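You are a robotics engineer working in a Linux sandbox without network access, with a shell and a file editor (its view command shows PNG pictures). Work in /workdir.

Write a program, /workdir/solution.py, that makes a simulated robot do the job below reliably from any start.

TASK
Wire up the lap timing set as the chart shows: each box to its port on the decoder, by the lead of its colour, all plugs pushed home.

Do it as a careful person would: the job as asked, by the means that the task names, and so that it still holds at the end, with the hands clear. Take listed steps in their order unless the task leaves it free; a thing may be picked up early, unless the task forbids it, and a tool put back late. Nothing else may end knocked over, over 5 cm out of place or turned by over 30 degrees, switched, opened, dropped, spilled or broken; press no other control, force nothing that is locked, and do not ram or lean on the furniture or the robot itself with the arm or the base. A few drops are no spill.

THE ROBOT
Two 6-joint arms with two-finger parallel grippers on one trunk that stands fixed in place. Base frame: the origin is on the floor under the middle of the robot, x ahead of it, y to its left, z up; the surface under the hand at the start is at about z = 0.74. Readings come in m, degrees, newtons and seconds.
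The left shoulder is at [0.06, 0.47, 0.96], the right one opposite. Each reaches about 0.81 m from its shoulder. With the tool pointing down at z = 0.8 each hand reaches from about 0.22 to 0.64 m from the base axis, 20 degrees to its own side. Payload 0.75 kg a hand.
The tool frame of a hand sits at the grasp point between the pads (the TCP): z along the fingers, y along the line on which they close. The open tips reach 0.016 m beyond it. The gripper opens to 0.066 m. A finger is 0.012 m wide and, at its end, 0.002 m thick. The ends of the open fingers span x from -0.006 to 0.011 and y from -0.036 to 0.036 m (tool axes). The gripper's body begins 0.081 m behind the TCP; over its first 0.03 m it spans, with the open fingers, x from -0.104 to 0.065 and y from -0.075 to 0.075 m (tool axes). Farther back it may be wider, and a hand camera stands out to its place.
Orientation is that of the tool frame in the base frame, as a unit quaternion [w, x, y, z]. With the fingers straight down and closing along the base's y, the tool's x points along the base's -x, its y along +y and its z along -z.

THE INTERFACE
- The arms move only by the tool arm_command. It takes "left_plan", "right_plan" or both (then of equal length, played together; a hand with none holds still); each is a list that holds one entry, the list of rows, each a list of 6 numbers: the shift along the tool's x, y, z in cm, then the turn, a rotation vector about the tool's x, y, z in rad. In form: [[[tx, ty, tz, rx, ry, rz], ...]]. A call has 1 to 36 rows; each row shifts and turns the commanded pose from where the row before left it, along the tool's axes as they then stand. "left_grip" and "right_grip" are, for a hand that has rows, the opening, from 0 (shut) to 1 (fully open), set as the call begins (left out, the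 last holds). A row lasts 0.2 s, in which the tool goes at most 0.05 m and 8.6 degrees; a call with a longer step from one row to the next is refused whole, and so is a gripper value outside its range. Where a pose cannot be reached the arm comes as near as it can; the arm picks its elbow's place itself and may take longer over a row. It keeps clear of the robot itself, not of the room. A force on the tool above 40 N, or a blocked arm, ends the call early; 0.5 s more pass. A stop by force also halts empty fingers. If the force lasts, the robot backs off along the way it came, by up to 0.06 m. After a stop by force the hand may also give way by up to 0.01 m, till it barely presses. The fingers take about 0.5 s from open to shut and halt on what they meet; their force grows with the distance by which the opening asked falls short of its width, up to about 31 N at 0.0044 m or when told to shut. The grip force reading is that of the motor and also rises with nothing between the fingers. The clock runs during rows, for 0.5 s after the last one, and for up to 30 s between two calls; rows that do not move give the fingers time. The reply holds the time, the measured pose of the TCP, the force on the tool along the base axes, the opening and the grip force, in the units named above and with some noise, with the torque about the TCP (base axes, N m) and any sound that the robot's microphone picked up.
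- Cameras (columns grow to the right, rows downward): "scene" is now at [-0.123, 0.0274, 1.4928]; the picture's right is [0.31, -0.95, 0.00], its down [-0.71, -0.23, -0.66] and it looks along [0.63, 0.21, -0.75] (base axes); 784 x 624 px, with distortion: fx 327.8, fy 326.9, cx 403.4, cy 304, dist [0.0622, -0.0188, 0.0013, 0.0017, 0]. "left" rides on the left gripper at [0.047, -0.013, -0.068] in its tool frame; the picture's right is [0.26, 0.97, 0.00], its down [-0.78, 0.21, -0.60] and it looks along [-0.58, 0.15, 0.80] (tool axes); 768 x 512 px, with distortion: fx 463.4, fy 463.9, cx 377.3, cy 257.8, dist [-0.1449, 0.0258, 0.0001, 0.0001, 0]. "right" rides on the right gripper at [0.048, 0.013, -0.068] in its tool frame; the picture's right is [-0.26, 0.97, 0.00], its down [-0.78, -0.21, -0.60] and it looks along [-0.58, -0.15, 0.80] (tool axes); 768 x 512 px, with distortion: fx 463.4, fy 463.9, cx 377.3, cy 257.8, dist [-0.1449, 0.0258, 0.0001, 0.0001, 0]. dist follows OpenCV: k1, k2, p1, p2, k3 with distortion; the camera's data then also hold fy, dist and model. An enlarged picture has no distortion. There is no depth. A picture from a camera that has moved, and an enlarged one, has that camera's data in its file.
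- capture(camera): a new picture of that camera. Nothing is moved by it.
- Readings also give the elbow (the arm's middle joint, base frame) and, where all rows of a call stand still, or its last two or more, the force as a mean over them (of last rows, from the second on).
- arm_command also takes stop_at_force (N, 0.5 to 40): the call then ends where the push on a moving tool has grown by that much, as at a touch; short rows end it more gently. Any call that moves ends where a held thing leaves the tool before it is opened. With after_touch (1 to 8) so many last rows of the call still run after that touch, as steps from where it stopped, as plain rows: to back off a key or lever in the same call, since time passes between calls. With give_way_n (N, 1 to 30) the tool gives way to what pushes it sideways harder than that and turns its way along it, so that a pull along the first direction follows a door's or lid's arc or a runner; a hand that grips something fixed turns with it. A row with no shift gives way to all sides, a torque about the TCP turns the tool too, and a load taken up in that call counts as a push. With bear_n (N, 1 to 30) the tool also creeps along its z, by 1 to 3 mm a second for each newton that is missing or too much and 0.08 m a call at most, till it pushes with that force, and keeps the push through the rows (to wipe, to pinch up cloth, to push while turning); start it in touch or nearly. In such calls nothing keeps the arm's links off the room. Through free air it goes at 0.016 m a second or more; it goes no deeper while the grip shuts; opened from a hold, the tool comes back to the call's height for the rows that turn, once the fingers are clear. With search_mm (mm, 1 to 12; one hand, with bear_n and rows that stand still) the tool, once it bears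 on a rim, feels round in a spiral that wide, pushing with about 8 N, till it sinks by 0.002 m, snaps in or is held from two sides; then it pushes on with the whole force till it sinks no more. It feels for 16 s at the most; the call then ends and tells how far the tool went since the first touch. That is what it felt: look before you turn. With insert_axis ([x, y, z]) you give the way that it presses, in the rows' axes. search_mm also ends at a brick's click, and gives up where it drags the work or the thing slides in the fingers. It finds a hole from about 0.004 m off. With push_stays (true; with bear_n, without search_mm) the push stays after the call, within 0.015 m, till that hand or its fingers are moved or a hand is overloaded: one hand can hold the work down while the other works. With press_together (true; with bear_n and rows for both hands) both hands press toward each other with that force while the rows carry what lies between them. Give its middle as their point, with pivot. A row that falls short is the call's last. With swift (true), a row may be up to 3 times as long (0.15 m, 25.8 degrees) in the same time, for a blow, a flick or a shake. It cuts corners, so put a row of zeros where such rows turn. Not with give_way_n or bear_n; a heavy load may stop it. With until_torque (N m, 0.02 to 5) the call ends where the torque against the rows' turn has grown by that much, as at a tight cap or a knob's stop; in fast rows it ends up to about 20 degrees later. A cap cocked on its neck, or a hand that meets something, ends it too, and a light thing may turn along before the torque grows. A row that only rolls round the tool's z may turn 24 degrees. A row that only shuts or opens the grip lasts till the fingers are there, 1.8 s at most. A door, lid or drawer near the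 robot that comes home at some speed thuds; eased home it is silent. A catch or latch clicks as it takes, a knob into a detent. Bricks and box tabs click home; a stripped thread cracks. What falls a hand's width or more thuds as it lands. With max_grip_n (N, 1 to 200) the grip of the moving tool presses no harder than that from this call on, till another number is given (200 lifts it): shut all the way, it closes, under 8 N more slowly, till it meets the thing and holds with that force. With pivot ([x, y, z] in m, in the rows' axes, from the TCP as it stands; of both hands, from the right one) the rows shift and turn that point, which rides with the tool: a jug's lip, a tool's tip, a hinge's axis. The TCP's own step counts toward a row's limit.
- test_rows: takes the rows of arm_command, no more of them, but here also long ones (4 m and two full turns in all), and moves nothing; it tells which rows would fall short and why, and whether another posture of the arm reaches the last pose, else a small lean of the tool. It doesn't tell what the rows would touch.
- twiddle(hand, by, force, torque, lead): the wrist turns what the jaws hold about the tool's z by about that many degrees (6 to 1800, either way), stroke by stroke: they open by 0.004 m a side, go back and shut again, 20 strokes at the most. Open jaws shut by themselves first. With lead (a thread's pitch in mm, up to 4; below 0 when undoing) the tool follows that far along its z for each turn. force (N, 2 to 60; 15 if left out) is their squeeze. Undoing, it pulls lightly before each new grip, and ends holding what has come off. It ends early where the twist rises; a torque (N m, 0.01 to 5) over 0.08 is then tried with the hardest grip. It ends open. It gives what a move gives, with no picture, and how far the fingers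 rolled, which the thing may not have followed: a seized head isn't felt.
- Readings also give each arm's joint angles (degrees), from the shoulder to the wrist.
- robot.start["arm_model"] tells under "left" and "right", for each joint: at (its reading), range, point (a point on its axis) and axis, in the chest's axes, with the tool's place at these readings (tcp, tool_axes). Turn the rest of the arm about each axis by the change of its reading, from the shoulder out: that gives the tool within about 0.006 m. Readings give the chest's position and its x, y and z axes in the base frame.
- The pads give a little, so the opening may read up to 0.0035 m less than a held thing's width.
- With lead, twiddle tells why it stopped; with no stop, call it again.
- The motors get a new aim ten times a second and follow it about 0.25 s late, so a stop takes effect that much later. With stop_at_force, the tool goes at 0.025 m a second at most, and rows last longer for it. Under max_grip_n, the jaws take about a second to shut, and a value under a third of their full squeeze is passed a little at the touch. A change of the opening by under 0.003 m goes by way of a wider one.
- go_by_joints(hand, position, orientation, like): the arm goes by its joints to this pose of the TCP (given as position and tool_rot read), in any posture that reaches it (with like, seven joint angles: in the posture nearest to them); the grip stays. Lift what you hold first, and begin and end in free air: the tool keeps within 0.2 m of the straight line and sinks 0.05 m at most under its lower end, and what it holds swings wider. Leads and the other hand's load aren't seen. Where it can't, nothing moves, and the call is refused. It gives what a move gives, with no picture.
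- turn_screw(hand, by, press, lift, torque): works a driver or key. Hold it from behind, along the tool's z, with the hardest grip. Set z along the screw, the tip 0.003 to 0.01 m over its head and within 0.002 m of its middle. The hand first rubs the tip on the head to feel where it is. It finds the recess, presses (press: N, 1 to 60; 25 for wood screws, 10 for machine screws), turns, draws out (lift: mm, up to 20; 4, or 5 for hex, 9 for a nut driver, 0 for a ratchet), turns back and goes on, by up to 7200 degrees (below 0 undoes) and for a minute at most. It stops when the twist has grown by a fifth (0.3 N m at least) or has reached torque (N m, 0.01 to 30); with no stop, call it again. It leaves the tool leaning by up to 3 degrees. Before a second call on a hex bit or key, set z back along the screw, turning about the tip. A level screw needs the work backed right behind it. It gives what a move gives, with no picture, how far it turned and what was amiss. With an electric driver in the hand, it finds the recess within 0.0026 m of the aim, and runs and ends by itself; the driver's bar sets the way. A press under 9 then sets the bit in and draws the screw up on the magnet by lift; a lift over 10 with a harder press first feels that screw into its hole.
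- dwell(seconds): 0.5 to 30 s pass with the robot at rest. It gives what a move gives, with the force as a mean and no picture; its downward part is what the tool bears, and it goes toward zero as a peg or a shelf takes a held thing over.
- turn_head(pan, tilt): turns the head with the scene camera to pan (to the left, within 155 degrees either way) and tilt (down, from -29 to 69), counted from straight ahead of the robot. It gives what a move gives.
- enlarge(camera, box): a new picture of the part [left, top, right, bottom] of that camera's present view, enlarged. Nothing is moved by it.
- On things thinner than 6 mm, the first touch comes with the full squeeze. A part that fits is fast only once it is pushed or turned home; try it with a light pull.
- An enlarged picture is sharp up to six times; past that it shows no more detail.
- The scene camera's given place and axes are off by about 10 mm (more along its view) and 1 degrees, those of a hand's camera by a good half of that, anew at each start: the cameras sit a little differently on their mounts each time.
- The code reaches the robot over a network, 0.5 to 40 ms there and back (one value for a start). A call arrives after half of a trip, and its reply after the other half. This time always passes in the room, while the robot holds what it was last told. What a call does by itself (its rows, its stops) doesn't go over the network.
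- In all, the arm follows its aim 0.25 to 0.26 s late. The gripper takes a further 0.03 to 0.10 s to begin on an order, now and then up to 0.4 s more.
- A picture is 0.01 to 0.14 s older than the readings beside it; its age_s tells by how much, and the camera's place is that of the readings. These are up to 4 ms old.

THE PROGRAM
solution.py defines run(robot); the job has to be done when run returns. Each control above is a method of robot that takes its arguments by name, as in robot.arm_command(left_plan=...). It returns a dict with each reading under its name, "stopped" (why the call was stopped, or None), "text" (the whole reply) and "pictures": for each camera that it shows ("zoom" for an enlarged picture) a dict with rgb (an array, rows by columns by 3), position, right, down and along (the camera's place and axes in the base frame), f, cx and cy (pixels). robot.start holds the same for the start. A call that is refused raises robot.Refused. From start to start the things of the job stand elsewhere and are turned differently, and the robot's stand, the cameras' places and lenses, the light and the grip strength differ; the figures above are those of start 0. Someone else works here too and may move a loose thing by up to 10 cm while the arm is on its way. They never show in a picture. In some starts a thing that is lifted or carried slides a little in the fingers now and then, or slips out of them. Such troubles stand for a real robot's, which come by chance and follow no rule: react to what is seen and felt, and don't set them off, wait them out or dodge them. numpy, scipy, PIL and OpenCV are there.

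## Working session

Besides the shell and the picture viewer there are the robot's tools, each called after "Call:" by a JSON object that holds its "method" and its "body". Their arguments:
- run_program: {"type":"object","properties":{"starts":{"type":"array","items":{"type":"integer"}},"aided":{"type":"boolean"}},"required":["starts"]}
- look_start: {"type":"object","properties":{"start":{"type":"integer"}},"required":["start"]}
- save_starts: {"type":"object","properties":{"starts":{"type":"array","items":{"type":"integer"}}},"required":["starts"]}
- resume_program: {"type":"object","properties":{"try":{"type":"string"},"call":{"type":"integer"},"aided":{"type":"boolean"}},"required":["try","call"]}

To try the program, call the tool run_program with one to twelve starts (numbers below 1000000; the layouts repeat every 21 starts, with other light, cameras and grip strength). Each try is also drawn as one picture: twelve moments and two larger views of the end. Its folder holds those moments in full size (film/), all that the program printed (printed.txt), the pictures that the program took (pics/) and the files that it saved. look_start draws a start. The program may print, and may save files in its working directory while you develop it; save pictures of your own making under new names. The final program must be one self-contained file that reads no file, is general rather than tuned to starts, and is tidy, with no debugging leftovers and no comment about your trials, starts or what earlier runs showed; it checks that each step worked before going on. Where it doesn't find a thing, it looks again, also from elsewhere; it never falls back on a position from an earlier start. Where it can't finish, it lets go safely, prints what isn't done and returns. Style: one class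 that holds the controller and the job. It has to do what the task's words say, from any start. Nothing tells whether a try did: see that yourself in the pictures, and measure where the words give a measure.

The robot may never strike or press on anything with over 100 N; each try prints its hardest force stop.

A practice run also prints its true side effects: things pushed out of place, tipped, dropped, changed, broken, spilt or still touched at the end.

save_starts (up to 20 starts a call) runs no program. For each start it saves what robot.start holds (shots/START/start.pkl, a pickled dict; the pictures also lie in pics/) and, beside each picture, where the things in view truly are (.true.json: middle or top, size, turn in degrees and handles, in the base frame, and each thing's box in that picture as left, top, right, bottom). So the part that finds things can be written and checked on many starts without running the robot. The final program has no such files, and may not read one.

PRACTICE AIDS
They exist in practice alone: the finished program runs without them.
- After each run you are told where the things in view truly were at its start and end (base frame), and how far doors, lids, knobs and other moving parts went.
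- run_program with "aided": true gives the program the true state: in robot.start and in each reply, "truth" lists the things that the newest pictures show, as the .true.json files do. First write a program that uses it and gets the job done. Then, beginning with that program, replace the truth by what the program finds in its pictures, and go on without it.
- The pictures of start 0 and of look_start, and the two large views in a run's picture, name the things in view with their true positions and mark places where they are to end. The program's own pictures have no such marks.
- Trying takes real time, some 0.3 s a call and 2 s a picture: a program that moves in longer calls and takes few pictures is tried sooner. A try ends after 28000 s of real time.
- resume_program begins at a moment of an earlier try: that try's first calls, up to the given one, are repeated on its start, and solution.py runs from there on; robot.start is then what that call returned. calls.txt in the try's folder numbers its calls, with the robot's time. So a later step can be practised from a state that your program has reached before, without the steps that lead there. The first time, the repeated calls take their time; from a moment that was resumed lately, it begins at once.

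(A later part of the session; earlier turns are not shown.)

```bash
cd /workdir; cat p1.py
```

```text
"""Wires up the lap timing set: each box to its port on the decoder, by the lead of its colour.

The printed labels on the fronts calibrate the cameras and the arms (one Kalman filter for all).
The head camera finds the plugs, a hand camera guides each grasp and each insertion.
Lengths are in metres and angles in radians unless a name or a comment says otherwise; poses are 4 x 4 matrices.
"""
import cv2
import numpy as np
from scipy.spatial.transform import Rotation

HANDS = ("left", "right")
UP = np.array([0.0, 0.0, 1.0])

# The rack's frame: origin in the decoder's middle port, x into the fronts, y to the left.
PORT_HEIGHT = 0.045
LEADS = {  # the chart's rows: label, where the two ports are along the rack, and the pin's length, width and height
    "yellow": dict(word="LOOP", decoder=0.10, box=0.3702, pin=(0.030, 0.00635, 0.00635)),
    "red": dict(word="POWER", decoder=0.05, box=0.2351, pin=(0.010, 0.0055, 0.0055)),
    "blue": dict(word="BOARD", decoder=0.0, box=-0.215, pin=(0.009, 0.012, 0.0045)),
    "green": dict(word="LIGHTS", decoder=-0.05, box=-0.3177, pin=(0.014, 0.0035, 0.0035)),
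    "white": dict(word="HORN", decoder=-0.10, box=-0.4022, pin=(0.014, 0.0035, 0.0035)),
}
BODIES = {colour: (0.016, 0.012) if colour == "blue" else (0.014, 0.014) for colour in LEADS}  # width, height
BODY_LENGTH, BOOT_LENGTH, BOOT_WIDTH = 0.030, 0.010, 0.008
PAINTS = {  # log(red / green) and log(blue / green), less those of the table
    "yellow": (-0.03, -1.3), "red": (0.8, 0.15), "blue": (-0.67, 0.86), "green": (-1.1, -0.3), "white": (-0.22, 0.23),
}

# A fingertip in the tool's frame, with y counted from the pad: its outline as the hand's camera sees it.
FINGER = np.array([(12.6, 9.5, -4.5), (8.0, 1.5, 16.1), (7.8, 0.2, 16.3), (-2.3, 0.2, 16.4), (-5.4, 0.2, -4.5),
                   (-5.4, 9.5, -4.5)]) / 1000
FINGER_ROOT = np.array([(-10, 0, -40), (6, 0, -40), (20, 6, -40), (20, 24, -40), (-10, 24, -40)]) / 1000
GRIPPER = np.array([(x, side * y, z) for side in (-1, 1)  # its corners that stand out farthest
                    for x, y, z in ((8, 16, 16), (-3, 16, 16), (25, 75, -81), (-25, 75, -81), (65, 35, -62), (-104, 40, -103))]) / 1000
FULL_GAP, TIP_CLEARANCE = 0.066, 0.0015

TILT = np.radians(40)  # of the fingers from the vertical, so that the hand stays behind the plug it pushes in
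HOVER, CLOSE_LOOK, CRUISE = 0.085, 0.035, 0.875  # two heights over a grasp, and the TCP's z while it travels
GATE = 0.026  # from the tip to the port, where the held plug is measured for the last time
PARK = (0.34, 0.47, 1.0)
USUAL_JOINTS = np.radians([40, 30, 110, 100, -25, 100])
USUAL_FRICTION = np.radians([(0, -0.5, -0.3), (0.18, 0.8, 0.35)])  # three big joints: their sag, and their play each way
ON_TABLE = (0.001, 0.05, 0.15, 0.005, 0.005, 0.002)  # how far a plug may be from where it is expected, as a twist
IN_HAND = (0.001, 0.1, 0.012, 0.004, 0.0007, 0.003)
IN_PORT = (0.001, 0.03, 0.03, 0.004, 0.0007, 0.0007)

# Labels: the letters' left edges in hundredths of their height, and that height on the decoder and on the box.
WORDS = {
    "LOOP": ((-113, -66, 1, 68), 0.01388, 0.01705),
    "POWER": ((-159, -101, -37, 56, 107), 0.01238, 0.0170),
    "BOARD": ((-155, -91, -29, 37, 101), 0.01278, 0.0170),
    "LIGHTS": ((-157, -107, -79, -12, 52, 106), 0.01263, 0.01596),
    "HORN": ((-127, -59, 8, 72), 0.01388, 0.0170),
}
LABEL_DROP = {"decoder": 0.02472, "box": 0.02578}
GLYPHS = {
    "A": "22,101 0,1 13,1 18,25 38,25 43,1 54,1 35,99 | 27,78 34,35 20,35",
    "B": "1,99 1,1 29,1 39,3 49,12 52,25 49,44 37,53 45,58 49,65 49,87 42,95 35,99"
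         " | 14,48 29,48 36,42 39,25 33,12 14,12 | 14,89 28,89 35,84 37,70 32,61 14,59",
    "D": "1,100 1,1 37,1 47,11 51,24 51,85 44,93 36,98 | 14,89 32,87 37,77 37,21 34,14 27,10 14,10",
    "E": "1,99 1,1 38,1 38,10 14,10 14,47 34,47 34,57 14,57 14,89 38,89 38,99",
    "G": "14,100 5,90 1,76 1,31 3,13 9,4 18,-1 32,-1 43,9 46,0 53,0 53,49 28,49 28,40 41,38 41,20 33,11 26,9"
         " 17,14 14,31 17,84 22,89 33,89 39,82 39,68 52,68 52,88 45,96 37,100",
    "H": "1,99 1,1 14,1 14,46 39,46 39,1 53,1 53,99 40,99 40,57 14,57 14,99",
    "I": "1,99 1,1 13,1 13,99",
    "L": "1,99 1,1 38,1 38,10 14,10 14,99",
    "N": "1,99 1,1 11,1 11,67 40,1 49,1 49,99 38,99 38,36 10,99",
    "O": "28,101 9,96 3,88 0,74 0,27 3,12 11,3 26,-1 38,-1 48,7 54,19 54,30 52,86 43,98"
         " | 27,90 38,86 41,76 41,19 37,13 30,10 18,13 14,26 14,81 19,88",
    "P": "32,99 0,99 0,0 13,0 13,46 38,49 46,56 49,64 47,88 40,96 | 14,90 29,90 35,84 35,66 30,57 14,57",
    "R": "1,100 1,1 14,1 14,46 24,46 38,1 50,1 37,49 48,63 48,87 42,94 33,98 | 14,90 29,90 35,83 35,68 28,58 14,58",
    "S": "22,100 11,97 4,91 1,82 1,71 6,58 35,31 37,17 33,11 24,9 17,15 12,30 1,28 3,12 10,3 20,-1 30,-1 40,2"
         " 47,9 50,19 50,30 41,45 15,69 13,81 17,87 27,89 34,83 37,71 48,74 48,78 40,95",
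    "T": "1,100 1,89 17,89 17,1 30,1 30,89 47,89 47,100",
    "W": "1,100 16,1 27,1 41,72 55,1 65,1 81,100 70,100 59,30 46,99 36,99 22,30 12,100",
}

# The filter's state: the rack (x, y, z, yaw), the head camera's error, and for each arm its joint offsets,
# its camera's error, a shift of its foot, and what is left over at the pose of its latest picture.
RACK, HEAD = slice(0, 4), slice(4, 10)
OFFSETS = {"left": slice(10, 16), "right": slice(31, 37)}
MOUNT = {"left": slice(16, 22), "right": slice(37, 43)}
FOOT = {"left": slice(22, 25), "right": slice(43, 46)}
LOCAL = {"left": slice(25, 31), "right": slice(46, 52)}
LOCAL_SPREAD = np.array([0.002] * 3 + [0.0004] * 3)
ARM_SPREAD = np.r_[[0.015] * 3, [0.035] * 3, [0.01] * 3, [0.005] * 3, [0.002] * 3, LOCAL_SPREAD]
SPREAD = np.r_[0.04, 0.08, 0.003, 0.06, [0.015] * 3, [0.01] * 3, ARM_SPREAD, ARM_SPREAD]


def pose_of(axes=np.eye(3), at=(0, 0, 0)):
    pose = np.eye(4)
    pose[:3, :3], pose[:3, 3] = axes, at
    return pose


def turn(vector):
    return cv2.Rodrigues(np.array(vector, float))[0]


def twist(values):
    """The pose that turns by the first three values and shifts by the last three."""
    return pose_of(turn(values[:3]), values[3:])


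def untwist(pose):
    return np.r_[Rotation.from_matrix(pose[:3, :3]).as_rotvec(), pose[:3, 3]]


def inverse(pose):
    return pose_of(pose[:3, :3].T, -pose[:3, :3].T @ pose[:3, 3])


def carry(pose, points):
    return np.asarray(points) @ pose[:3, :3].T + pose[:3, 3]


def shifted(pose, x=0.0, y=0.0, z=0.0):
    """The pose moved along the axes of the frame that it is given in."""
    return pose_of(at=(x, y, z)) @ pose


def distance(pose, other):
    return np.linalg.norm(pose[:3, 3] - other[:3, 3])


def yaw_of(pose):
    return np.arctan2(pose[1, 0], pose[0, 0])


def slopes(function, values, step=1e-5):
    """A function's flattened value and its Jacobian."""
    value = function(values).ravel()
    return value, np.transpose([(function(values + step * unit).ravel() - value) / step for unit in np.eye(len(values))])


def project(view, points):
    """Pixels of points that are given in the camera's frame; far outside the picture for those it cannot see."""
    depth = np.maximum(points[..., 2], 1e-3)
    x, y = points[..., 0] / depth, points[..., 1] / depth
    k1, k2, p1, p2 = view.get("dist", np.zeros(5))[:4]
    square = x * x + y * y
    gain = 1 + k1 * square + k2 * square * square
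    column = view["f"] * (x * gain + 2 * p1 * x * y + p2 * (square + 2 * x * x)) + view["cx"]
    row = view.get("fy", view["f"]) * (y * gain + 2 * p2 * x * y + p1 * (square + 2 * y * y)) + view["cy"]
    return np.where((square < 2.2)[..., None], np.stack([column, row], -1), -1e4)


def within(view, pixels, border=1):
    height, width = view["rgb"].shape[:2]
    return ((pixels > border) & (pixels < (width - 1 - border, height - 1 - border))).all(-1)


def sample(image, pixels):
    return cv2.remap(image, pixels.astype(np.float32), None, cv2.INTER_LINEAR, borderMode=cv2.BORDER_REPLICATE)


def outline(width, height, bevel=0.0002):
    """Points around a section: a circle where width and height agree, else a rectangle with rounded corners."""
    radius = width / 2 if width == height else bevel
    angles = (np.arange(24) + 0.5) * np.pi / 12
    around = np.c_[np.cos(angles), np.sin(angles)]
    return around * radius + np.sign(around) * (width / 2 - radius, height / 2 - radius)


def front_mark(layers, margin, x=0.0):
    """A pattern on the fronts, from layers of (polygons in the rack's y and z, shade)."""
    def lift(points):
        return np.c_[np.full(len(points), x), points]
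    corners = np.vstack([polygon for polygons, _ in layers for polygon in polygons])
    low, high = corners.min(0) - margin, corners.max(0) + margin
    cell = lift([low, (high[0], low[1]), high, (low[0], high[1])])
    return dict(layers=[([lift(polygon) for polygon in polygons], shade) for polygons, shade in layers],
                cell=cell, centre=cell.mean(0))


def front_marks():
    """The ten labels as whole words, and the finer marks: their letters and the ports."""
    words, details = [], []
    for colour, lead in LEADS.items():
        starts, *heights = WORDS[lead["word"]]
        for side, height in zip(("decoder", "box"), heights):
            ink = -1 if side == "box" and colour in ("yellow", "white") else 1
            letters = []
            for letter, start in zip(lead["word"], starts):
                parts = [np.array([corner.split(",") for corner in part.split()], float) for part in GLYPHS[letter].split("|")]
                letters.append([(part + (start, -50)) * (-height / 100, height / 100) + (lead[side], -LABEL_DROP[side])
                                for part in parts])
            words.append(front_mark([(sum(letters, []), ink)], 0.15 * height))
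            details += [front_mark([(parts, ink)], (0.1 * height, 0.2 * height))
                        for letter, parts in zip(lead["word"], letters) if letter != "I"]
            _, width, height = lead["pin"]
            rim, hole = (outline(width + grown, height + grown) + (lead[side], 0) for grown in (0.0023, 0.0007))
            details.append(front_mark([([rim], 0.4 + 0.4 * ink), ([hole], -1)], 0.0015, x=-0.0004))
    return words, details


def finger_marks(gap):
    marks = []
    for side in (-1, 1):
        def place(points):
            return (points + (0, gap / 2, 0)) * (1, side, 1)
        cell = place(np.array([(-4, -4, 16), (13, -4, 16), (13, 7, 16), (-4, 7, 16)]) / 1000)
        marks.append(dict(layers=[([place(FINGER)], -1)], cell=cell, centre=place(FINGER[2]),
                          solid=place(np.vstack([FINGER, FINGER_ROOT]))))
    return marks


def match(view, mark, to_camera, reach):
    """Where a mark's centre shows within reach (pixels, each way) of its expected place, and how well it fits."""
    cell = project(view, carry(to_camera, mark["cell"]))
    if (cell < -5e3).any() or not 30 < cv2.contourArea(cell.astype(np.float32)) < 6e4:
        return None, 0
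    corner = np.floor(cell.min(0)).astype(int)
    size = np.ceil(cell.max(0)).astype(int) - corner + 1
    low = np.maximum(corner - reach, 0)
    high = np.minimum(corner + size + reach, view["grey"].shape[::-1])
    if (high - low < size + 2).any():
        return None, 0
    canvas = np.zeros(size[::-1] * 4, np.float32)
    for polygons, shade in mark["layers"]:
        drawn = [(project(view, carry(to_camera, polygon)) - corner) * 64 + 24 for polygon in polygons]
        cv2.fillPoly(canvas, [np.round(polygon).astype(np.int32) for polygon in drawn], shade, shift=4)
    pattern = cv2.GaussianBlur(cv2.resize(canvas, tuple(size), interpolation=cv2.INTER_AREA), (0, 0), 1.0)
    mask = cv2.fillConvexPoly(np.zeros_like(pattern), np.round(cell - corner).astype(np.int32), 1)
    scores = cv2.matchTemplate(view["grey"][low[1]:high[1], low[0]:high[0]], pattern, cv2.TM_CCOEFF_NORMED, mask=mask)
    scores[~(np.abs(scores) <= 1)] = 0
    row, column = np.unravel_index(scores.argmax(), scores.shape)
    if not (0 < row < len(scores) - 1 and 0 < column < scores.shape[1] - 1):
        return None, 0
    peak = np.array([column + summit(*scores[row, column - 1:column + 2]), row + summit(*scores[row - 1:row + 2, column])])
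    return project(view, carry(to_camera, mark["centre"])) + low + peak - corner, scores[row, column]


def summit(before, top, after):
    """Where a parabola through three samples peaks, counted from the middle one."""
    return 0.5 * (before - after) / np.minimum(before - 2 * top + after, -1e-9)


def fuse(predict, seen, noise, mean, cov, start=None, rounds=3):
    """Iterated Kalman update that discounts outliers. Rows of seen belong together; also returns their misfits."""
    estimate = mean if start is None else start
    weights = np.ones(len(seen))
    for _ in range(rounds):
        value, jacobian = slopes(predict, estimate)
        innovation = seen.ravel() - value + jacobian @ (estimate - mean)
        for _ in range(5):
            variance = np.repeat(noise ** 2 / weights, seen[0].size)
            gain = np.linalg.solve(jacobian @ cov @ jacobian.T + np.diag(variance), jacobian @ cov).T
            step = gain @ innovation
            misfit = np.linalg.norm((innovation - jacobian @ step).reshape(len(seen), -1), axis=1) / noise
            weights = 1 / (1 + (misfit / 2.5) ** 2)
        estimate = mean + step
    cov = cov - gain @ jacobian @ cov
    return estimate, (cov + cov.T) / 2, misfit


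def ramp(values, low, high):
    return np.clip((values - low) / (high - low), 0, 1)


def paint_maps(rgb):
    """For each lead's colour, and for black, how surely each pixel has it. The brown table is the yardstick."""
    logs = np.log(cv2.GaussianBlur(rgb.astype(np.float32), (0, 0), 0.7) + 8)
    light = logs[..., 1]
    tint = logs[..., ::2] - light[..., None]
    brown = (tint[..., 0] > 0.08) & (tint[..., 0] < 0.5) & (tint[..., 1] < -0.08) & (tint[..., 1] > -0.55)
    if brown.sum() < 500:
        brown[:] = True
    brown &= light > np.percentile(light[brown], 85) - 0.6
    tint -= np.median(tint[brown], axis=0)
    table = (brown & (np.abs(tint).max(-1) < 0.12)).astype(np.float32)
    share, total = (cv2.blur(cv2.blur(image, (61, 61)), (61, 61)) for image in (table, table * light))
    light = light - (total + 0.01 * np.median(light[brown])) / (share + 0.01)
    maps = {"black": ramp(-light, 0.6, 1.0)}
    for colour, (red, blue) in PAINTS.items():
        square = red * red + blue * blue
        along = (tint[..., 0] * red + tint[..., 1] * blue) / square
        across = np.abs(tint[..., 0] * blue - tint[..., 1] * red) / square
        if colour == "white":
            maps[colour] = ramp(light, 0.0, 0.25) * ramp(along, 0.25, 0.55) * ramp(-np.hypot(along - 0.9, across), -1.0, -0.7)
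        else:
            least = {"yellow": -0.7, "red": -1.6}.get(colour, -1.0)
            maps[colour] = ramp(along, 0.25, 0.5) * ramp(0.55 * along - across, 0, 0.08) * ramp(light, least, least + 0.3)
    return {name: image.astype(np.float32) for name, image in maps.items()}


def patch(length, width, step=0.002):
    """A grid of points in a plug's x and y."""
    x, y = np.meshgrid(np.arange(length[0], length[1] + 1e-6, step), np.arange(width[0], width[1] + 1e-6, step))
    return np.c_[x.ravel(), y.ravel()]


def plug_parts(colour):
    """Body, pin and boot as convex clouds in the plug's frame: origin in the body's middle, x toward the tip."""
    def rod(start, end, width, height, bevel, rear, front):
        rings = ((start, rear), (start + rear, 0), (end - 2 * front, 0), (end, front))
        return np.vstack([np.insert(outline(width - 2 * less, height - 2 * less, bevel), 0, x, axis=1) for x, less in rings])
    end = BODY_LENGTH / 2
    length, *section = LEADS[colour]["pin"]
    bevel = 0.0012 if colour == "blue" else 0.0002
    return (rod(-end, end, *BODIES[colour], bevel, 0.6 * bevel, 0.4 * bevel),
            rod(end, end + length, *section, 0.0002, 0, 0.0003 if colour == "blue" else 0.001),
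            rod(-end - BOOT_LENGTH, -end, BOOT_WIDTH, BOOT_WIDTH, 0, 0.0012, 0))


def hull_of(view, to_camera, cloud):
    return cv2.convexHull(project(view, carry(to_camera, cloud)).astype(np.float32))


def contour(view, to_camera, cloud, hiding):
    """Points along a convex cloud's silhouette that no hull in hiding covers, with their pixels and outward normals."""
    pixels = project(view, carry(to_camera, cloud))
    order = cv2.convexHull(pixels.astype(np.float32), returnPoints=False).ravel()
    order = np.r_[order, order[0]]
    run = np.r_[0, np.cumsum(np.linalg.norm(np.diff(pixels[order], axis=0), axis=1))]
    stations = np.arange(0, run[-1], 4.0)
    points = np.transpose([np.interp(stations, run, cloud[order, axis]) for axis in range(3)])
    pixels = project(view, carry(to_camera, points))
    ahead, behind = np.roll(pixels, -1, 0) - pixels, pixels - np.roll(pixels, 1, 0)
    normals = (ahead + behind)[:, ::-1] * (1, -1)
    normals /= np.linalg.norm(normals, axis=1)[:, None] + 1e-9
    normals *= np.sign(np.sum(normals * (pixels - pixels.mean(0)), axis=1))[:, None]
    keep = within(view, pixels, 4) & (np.sum(ahead * behind, axis=1) > 0.8 * np.linalg.norm(ahead, axis=1) * np.linalg.norm(behind, axis=1))
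    for hull in hiding:
        keep &= np.array([cv2.pointPolygonTest(hull, tuple(pixel), True) < -3 for pixel in pixels])
    return points[keep], pixels[keep], normals[keep]


def edge_offsets(pixels, normals, reach, rgb=None, paint=None):
    """How far along each normal the strongest edge lies, and whether it is a clear one.

    An edge is a step in the colour picture, or the end of the paint, or both if both are given."""
    steps = np.arange(-reach - 3, reach + 4)
    places = pixels[:, None] + steps[:, None] * normals[:, None]
    strength = 1
    if rgb is not None:
        profiles = sample(rgb, places).astype(np.float32)
        strength = np.linalg.norm(profiles[:, 1:-3] - profiles[:, 3:-1], axis=-1) / 80
    if paint is not None:
        profiles = sample(paint, places)
        fall = profiles[:, :-4] - profiles[:, 4:]
        strength = strength * (fall if rgb is None else ramp(fall, 0, 0.3))
    best = (strength[:, 1:-1] * (1 - 0.3 * np.abs(steps[3:-3]) / reach)).argmax(1) + 1
    before, top, after = (strength[np.arange(len(best)), best + shift] for shift in (-1, 0, 1))
    return steps[best + 2] + summit(before, top, after), (top > 0.2) & (top >= before) & (top >= after)


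def fit_plug(view, to_camera, colour, spread, reach):
    """Fits a plug's outline to a picture. Returns the twist from its expected pose, and the share of the body's
    outline that then lies on edges. Spread tells how far each part of that twist may go."""
    (body, *others), shift, share = plug_parts(colour), np.zeros(6), 0.0
    for stage, span in enumerate((reach, reach, 10, 5, 3, 3, 2)):
        pose, rgb = to_camera @ twist(shift), view["rgb"] if stage >= 4 else None
        traces = [contour(view, pose, body, view["fingers"])]
        if len(traces[0][0]) < 8:
            return shift, 0.0
        edges = [edge_offsets(*traces[0][1:], span, rgb, view["paint"][colour])]
        for part in others if stage >= 4 else ():
            trace = contour(view, pose, part, view["fingers"] + [hull_of(view, pose, body)])
            if len(trace[0]):
                traces.append(trace)
                edges.append(edge_offsets(*trace[1:], span, rgb))
        points, pixels, normals = (np.concatenate(column) for column in zip(*traces))
        offsets, clear = (np.concatenate(column) for column in zip(*edges))
        if clear.sum() < 8:
            return shift, 0.0

        def predict(values):
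            return np.sum((project(view, carry(to_camera @ twist(values), points)) - pixels) * normals, axis=1)[clear]
        noise = np.full(clear.sum(), 0.6 if stage >= 4 else 1 + span / 4)
        freedom = np.multiply(spread, 1 if stage >= 3 else (1, 0.2, 1, 1, 1, 0.3))
        shift, _, misfit = fuse(predict, offsets[clear, None], noise, np.zeros(6), np.diag(freedom ** 2), shift, rounds=1)
        clear[clear] = misfit < 2.5
        share = clear[:len(traces[0][0])].mean()
    return shift, share


def distinct(plugs):
    """The plugs, best first, without those that are a better one seen again."""
    kept = []
    for plug in sorted(plugs, key=lambda plug: -plug["score"]):
        if all(plug["colour"] != other["colour"] or distance(plug["pose"], other["pose"]) > 0.014 for other in kept):
            kept.append(plug)
    return kept


def arm_chain(model, chest):
    """An arm's six turning joints in the base frame."""
    turning = [index for index, axis in enumerate(model["axis"]) if np.any(axis)]
    axes = np.array(model["axis"])[turning]
    tool = Rotation.from_matrix(np.transpose(model["tool_axes"])).as_matrix()
    return dict(turning=turning, zero=np.radians(model["at"])[turning], limits=np.radians(model["range"])[turning],
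                points=np.array(model["point"])[turning] + chest, axes=axes / np.linalg.norm(axes, axis=1)[:, None],
                tool=pose_of(tool, np.add(model["tcp"], chest)))


def forward(chain, joints, with_jacobian=False):
    pose, axes, points = np.eye(4), [], []
    for axis, point, angle in zip(chain["axes"], chain["points"], joints - chain["zero"]):
        axes.append(pose[:3, :3] @ axis)
        points.append(carry(pose, point))
        rotation = turn(axis * angle)
        pose = pose @ pose_of(rotation, point - rotation @ point)
    pose = pose @ chain["tool"]
    if with_jacobian:
        return pose, np.c_[axes, np.cross(axes, pose[:3, 3] - np.array(points))].T
    return pose


def solve(chain, pose, joints):
    """Joint angles for a tool pose, by Newton's method from the given ones; None where it is out of reach."""
    for _ in range(60):
        now, jacobian = forward(chain, joints, True)
        error = np.r_[cv2.Rodrigues(pose[:3, :3] @ now[:3, :3].T)[0].ravel(), pose[:3, 3] - now[:3, 3]]
        if np.abs(error).max() < 5e-5:
            return joints
        step = np.linalg.solve(jacobian.T @ jacobian + 1e-5 * np.eye(6), jacobian.T @ error)
        joints = joints + step * min(1, 0.3 / np.abs(step[:3]).max(), 0.8 / np.abs(step).max())
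    return joints if np.abs(error).max() < 2e-3 else None


def place_tcp(chain, position, joints):
    """The joint angles with the first three changed so that the TCP is at a position."""
    for _ in range(4):
        now, jacobian = forward(chain, joints, True)
        lever = jacobian[3:, :3]
        step = np.linalg.solve(lever.T @ lever + 1e-5 * np.eye(3), lever.T @ (position - now[:3, 3]))
        joints = joints + np.r_[step.clip(-0.3, 0.3), 0, 0, 0]
    return joints


def margin(chain, joints):
    """How far the nearest joint is from its limit, or the elbow or the wrist from being straight."""
    return min((joints - chain["limits"][:, 0]).min(), (chain["limits"][:, 1] - joints).min(), (joints[2] - 0.3) / 2,
               1.5 * abs(joints[4]) - 0.03)


def posture(chain, pose, near):
    """The joint angles for a tool pose whose wrist is wound most like near. They may pass a limit a little."""
    joints = solve(chain, pose, near)
    if joints is None:
        return None
    wrists = np.array([joints[3:], joints[3:] * (1, -1, 1) + (np.pi, 0, np.pi)])
    wrists = (wrists + np.pi) % (2 * np.pi) - np.pi
    wrists = np.vstack([wrists + 2 * np.pi * np.array([a, 0, b]) for a in (-1, 0, 1) for b in (-1, 0, 1)])
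    beyond = np.abs(wrists - wrists.clip(*chain["limits"][3:].T)).sum(1)
    change = wrists - near[3:]
    cost = 60 * beyond + np.abs(change).sum(1) + 3 * np.abs(change[:, 0] + change[:, 2])
    return np.r_[joints[:3], wrists[cost.argmin()]]


def tool_axes(yaw, tilt):
    """The fingers point down, tilted ahead, and the hand's camera rides above them."""
    return turn(yaw * UP) @ turn((0, -tilt, 0)) @ np.diag([1.0, -1.0, -1.0])


def grasp_of(colour, tilt=TILT, along=0.0, skew=0.0):
    """The tool's pose in a lying plug's frame, with the pads this far ahead of the body's middle and turned by skew."""
    axes = tool_axes(0, tilt)
    tips = FINGER[2:4] @ axes.T
    place = (0.0055 * np.sin(tilt) - tips[:, 0].mean(), 0, TIP_CLEARANCE - tips[:, 2].min() - BODIES[colour][1] / 2)
    return pose_of(turn(skew * UP), (along, 0, 0)) @ pose_of(axes, place)


def between_pads(held):
    """A plug's pose in the tool's frame, centred and squared as the shut fingers leave it."""
    axis = held[:3, 0] * (1, 0, 1)
    axis, side = axis / np.linalg.norm(axis), np.array([0, np.sign(held[1, 1]), 0])
    return pose_of(np.c_[axis, side, np.cross(axis, side)], held[:3, 3] * (1, 0, 1))


def tip_of(colour):
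    return BODY_LENGTH / 2 + LEADS[colour]["pin"][0]


def paint_at(view, to_camera, points, colours):
    """How surely any of the colours shows at each of the points."""
    pixels = project(view, carry(to_camera, points))
    return np.max([sample(view["paint"][colour], pixels[None])[0] for colour in colours], axis=0) * within(view, pixels)


def flanks(view, to_camera, length, width=(0.010, 0.014)):
    """How much cable shows beside a stretch of a plug, to its left and to its right (m of a cable's run along it)."""
    strip = np.insert(patch(length, width, 0.001), 2, 0.007, axis=1)
    return np.array([paint_at(view, to_camera, strip * (1, side, 1), LEADS).mean() for side in (1, -1)]) * np.ptp(length)


class Setback(Exception):
    """A step has not worked."""
```

```bash
cd /workdir; cat p3.py
```

```text
class Wirer:
    def __init__(self, robot):
        self.robot = robot
        self.reading = robot.start
        self.chain = {hand: arm_chain(robot.start["arm_model"][hand], robot.start["chest position"]) for hand in HANDS}
        self.mount = {hand: inverse(self.chain[hand]["tool"]) @ self.given_pose(robot.start["pictures"][hand]) for hand in HANDS}
        self.state = np.r_[0.55, -0.02, 0.74 + PORT_HEIGHT, np.zeros(len(SPREAD) - 3)]
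        self.cov = np.diag(SPREAD ** 2)
        self.words, self.details = front_marks()
        self.fingers_seen = dict.fromkeys(HANDS, 0)
        self.command = {hand: self.tcp(hand) for hand in HANDS}
        self.aim = {hand: self.joints(hand) for hand in HANDS}
        self.friction = {hand: USUAL_FRICTION.copy() for hand in HANDS}
        self.open_ports = [(colour, side) for colour in LEADS for side in ("decoder", "box")]
        self.setbacks = dict.fromkeys(self.open_ports, 0)
        self.overview = []
        self.held = None  # the pose in the tool's frame of the plug that the working hand holds

    # ---- calibration ----

    @staticmethod
    def given_pose(picture):
        axes = np.transpose([picture["right"], picture["down"], picture["along"]])
        return pose_of(Rotation.from_matrix(axes).as_matrix(), picture["position"])

    def tcp(self, hand):
        """The tool's pose as the motors read it."""
        axes = Rotation.from_quat(self.reading[hand + "_tool_rot"], scalar_first=True).as_matrix()
        return pose_of(axes, self.reading[hand + "_position"])

    def joints(self, hand):
        """The joint readings, sharpened by the TCP's position, which is given more finely."""
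        rounded = np.radians(self.reading[hand + "_joint angles"])[self.chain[hand]["turning"]]
        return place_tcp(self.chain[hand], self.reading[hand + "_position"], rounded)

    def make_view(self, camera, picture):
        grey = np.log(cv2.cvtColor(np.ascontiguousarray(picture["rgb"]), cv2.COLOR_RGB2GRAY).astype(np.float32) + 15)
        view = dict(picture, camera=camera, pose=self.given_pose(picture), grey=cv2.GaussianBlur(grey - grey.mean(), (0, 0), 0.7))
        view["paint"], view["fingers"] = paint_maps(picture["rgb"]), []
        if camera in HANDS:
            self.forget_local(camera)
            to_camera = inverse(self.camera_in_tool(camera, self.state))
            view["gap"], view["joints"] = self.reading[camera + "_finger_gap"], self.joints(camera)
            view["fingers"] = [hull_of(view, to_camera, mark["solid"]) for mark in finger_marks(view["gap"])]
            view["rest"] = inverse(forward(self.chain[camera], view["joints"])) @ view["pose"] @ inverse(self.mount[camera])
        return view

    def forget_local(self, hand):
        local = LOCAL[hand]
        self.state[local] = self.cov[local, :] = self.cov[:, local] = 0
        self.cov[local, local] = np.diag(LOCAL_SPREAD ** 2)

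    def rack(self, state=None):
        x, y, z, yaw = (self.state if state is None else state)[RACK]
        return pose_of(turn(yaw * UP), (x, y, z))

    def tool_pose(self, hand, joints, rest, state):
        """Where the tool truly is at these joint readings; rest is what their rounding hides."""
        pose = forward(self.chain[hand], joints + state[OFFSETS[hand]]) @ rest @ twist(state[LOCAL[hand]])
        return pose_of(at=state[FOOT[hand]]) @ pose

    def tool(self, hand):
        return self.tool_pose(hand, self.joints(hand), np.eye(4), self.state)

    def camera_in_tool(self, hand, state):
        return self.mount[hand] @ twist(state[MOUNT[hand]])

    def camera_pose(self, view, state=None):
        state, camera = self.state if state is None else state, view["camera"]
        if camera not in HANDS:
            return view["pose"] @ twist(state[HEAD])
        return self.tool_pose(camera, view["joints"], view["rest"], state) @ self.camera_in_tool(camera, state)

    def sight(self, view, marks, to_camera, state, cov, least):
        """The marks that show where the given belief allows them, each as (score, centre, pixel)."""
        centres = np.array([mark["centre"] for mark in marks])
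        _, jacobian = slopes(lambda values: project(view, carry(to_camera(values), centres)), state)
        spread = np.sqrt(np.einsum("ij,jk,ik->i", jacobian, cov, jacobian)).reshape(-1, 2)
        pose, found = to_camera(state), []
        for mark, reach in zip(marks, np.minimum(3 * spread + 4, 400).astype(int)):
            pixel, score = match(view, mark, pose, reach)
            if score > least:
                found.append((score, mark["centre"], pixel))
        return found

    def weigh(self, view, found, to_camera, slack, start=None):
        """The belief after these sightings, which may be off by slack (m), and how many of them agree with it."""
        centres, pixels = (np.array([entry[index] for entry in found]) for index in (1, 2))
        noise = np.hypot(0.25, slack * view["f"] / carry(to_camera(self.state), centres)[:, 2])
        state, cov, misfit = fuse(lambda values: project(view, carry(to_camera(values), centres)),
                                  pixels, noise, self.state, self.cov, start, rounds=2)
        return state, cov, int((misfit < 3).sum())

    def register(self, view):
        """Refines the calibration by the labels and ports in a view; returns how many marks bore it out."""
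        def to_camera(state):
            return inverse(self.camera_pose(view, state)) @ self.rack(state)
        words = sorted(self.sight(view, self.words, to_camera, self.state, self.cov, 0.45), key=lambda entry: -entry[0])
        best = (self.state, self.cov, 0)
        for seed in [[word] for word in words[:4]] or [[]]:
            state, cov, agreeing = self.weigh(view, seed, to_camera, 0.001) if seed else best
            for marks, least, slack in ((self.words, 0.5, 0.001), (self.details, 0.6, 0.0003), (self.details, 0.7, 0.0001)):
                found = self.sight(view, marks, to_camera, state, cov, least)
                state, cov, agreeing = self.weigh(view, found, to_camera, slack, state) if found else (state, cov, 0)
            if agreeing > best[2]:
                best = (state, cov, agreeing)
            if agreeing >= 8:
                break
        if best[2] < (3 if np.trace(self.cov[RACK, RACK]) < 1e-3 else 8):
            return 0
        self.state, self.cov = best[:2]
        return best[2]

    def register_fingers(self, view):
        """Ties a hand's camera to its fingertips."""
        hand = view["camera"]

        def to_camera(state):
            return inverse(self.camera_in_tool(hand, state))
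        state, cov = self.state, self.cov
        for least in (0.75, 0.85):
            found = self.sight(view, finger_marks(view["gap"]), to_camera, state, cov + np.diag(SPREAD ** 2) * 0.01, least)
            if len(found) < 2:
                return
            state, cov, agreeing = self.weigh(view, found, to_camera, 0.0002, state)
        if agreeing == 2:
            self.state, self.cov = state, cov
            self.fingers_seen[hand] += 1

    # ---- finding plugs ----

    def lying(self, colour, x, y, yaw):
        """The pose of a plug that lies on the table there."""
        return pose_of(turn(yaw * UP), (x, y, self.state[RACK][2] - PORT_HEIGHT + BODIES[colour][1] / 2))

    def find_plugs(self, view, colours, near, reach):
        """The plugs that lie within reach (m, in x and y) of a place, best first."""
        step = 0.001
        low = np.subtract(near[:2], reach) - 0.04
        x, y = np.meshgrid(*(np.arange(start, start + 2 * span + 0.08, step) for start, span in zip(low, reach)))
        grid = np.stack([x, y, np.full_like(x, self.state[RACK][2] - PORT_HEIGHT + 0.007)], -1)
        pixels = project(view, carry(inverse(self.camera_pose(view)), grid))
        usable = within(view, pixels) & (carry(inverse(self.rack()), grid)[..., 0] < -0.006)
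        maps = {name: sample(image, pixels) * usable.astype(np.float32) for name, image in view["paint"].items()}
        zones = ((None, patch((-0.014, 0.014), (-0.005, 0.005)), 1.0),
                 (None, np.vstack([patch((-0.012, 0.012), side) for side in ((-0.014, -0.012), (0.012, 0.014))]), -0.5),
                 (None, patch((0.021, 0.025), (-0.006, 0.006)), -0.3),
                 (None, patch((-0.024, -0.02), (-0.006, 0.006)), -0.3),
                 ("black", patch((-0.024, -0.018), (-0.002, 0.002)), 0.3),
                 (None, patch((-0.036, -0.03), (-0.004, 0.004)), 0.4))
        yaws, slides = (values.ravel() for values in np.meshgrid(np.radians(np.arange(-180, 180, 4)), np.arange(-8, 9, 2) * step))
        ahead = np.c_[np.cos(yaws), np.sin(yaws)]
        bases = np.stack([ahead, ahead[:, ::-1] * (-1, 1)], 1)
        plugs = []
        for colour in colours:
            thick = cv2.GaussianBlur(maps[colour], (0, 0), 5.5)
            for row, column in np.argwhere((thick > 0.45) & (thick == cv2.dilate(thick, np.ones((15, 15), np.uint8))))[:40]:
                centres = np.array([x[row, column], y[row, column]]) + ahead * slides[:, None]
                scores = sum(weight * sample(maps[name or colour], (centres[:, None] + points @ bases - low) / step).mean(1)
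                             for name, points, weight in zones)
                best = scores.argmax()
                if scores[best] > 0.65 and (np.abs(centres[best] - near[:2]) < reach).all():
                    plugs.append(dict(colour=colour, score=scores[best], pose=self.lying(colour, *centres[best], yaws[best])))
        return distinct(plugs)
```

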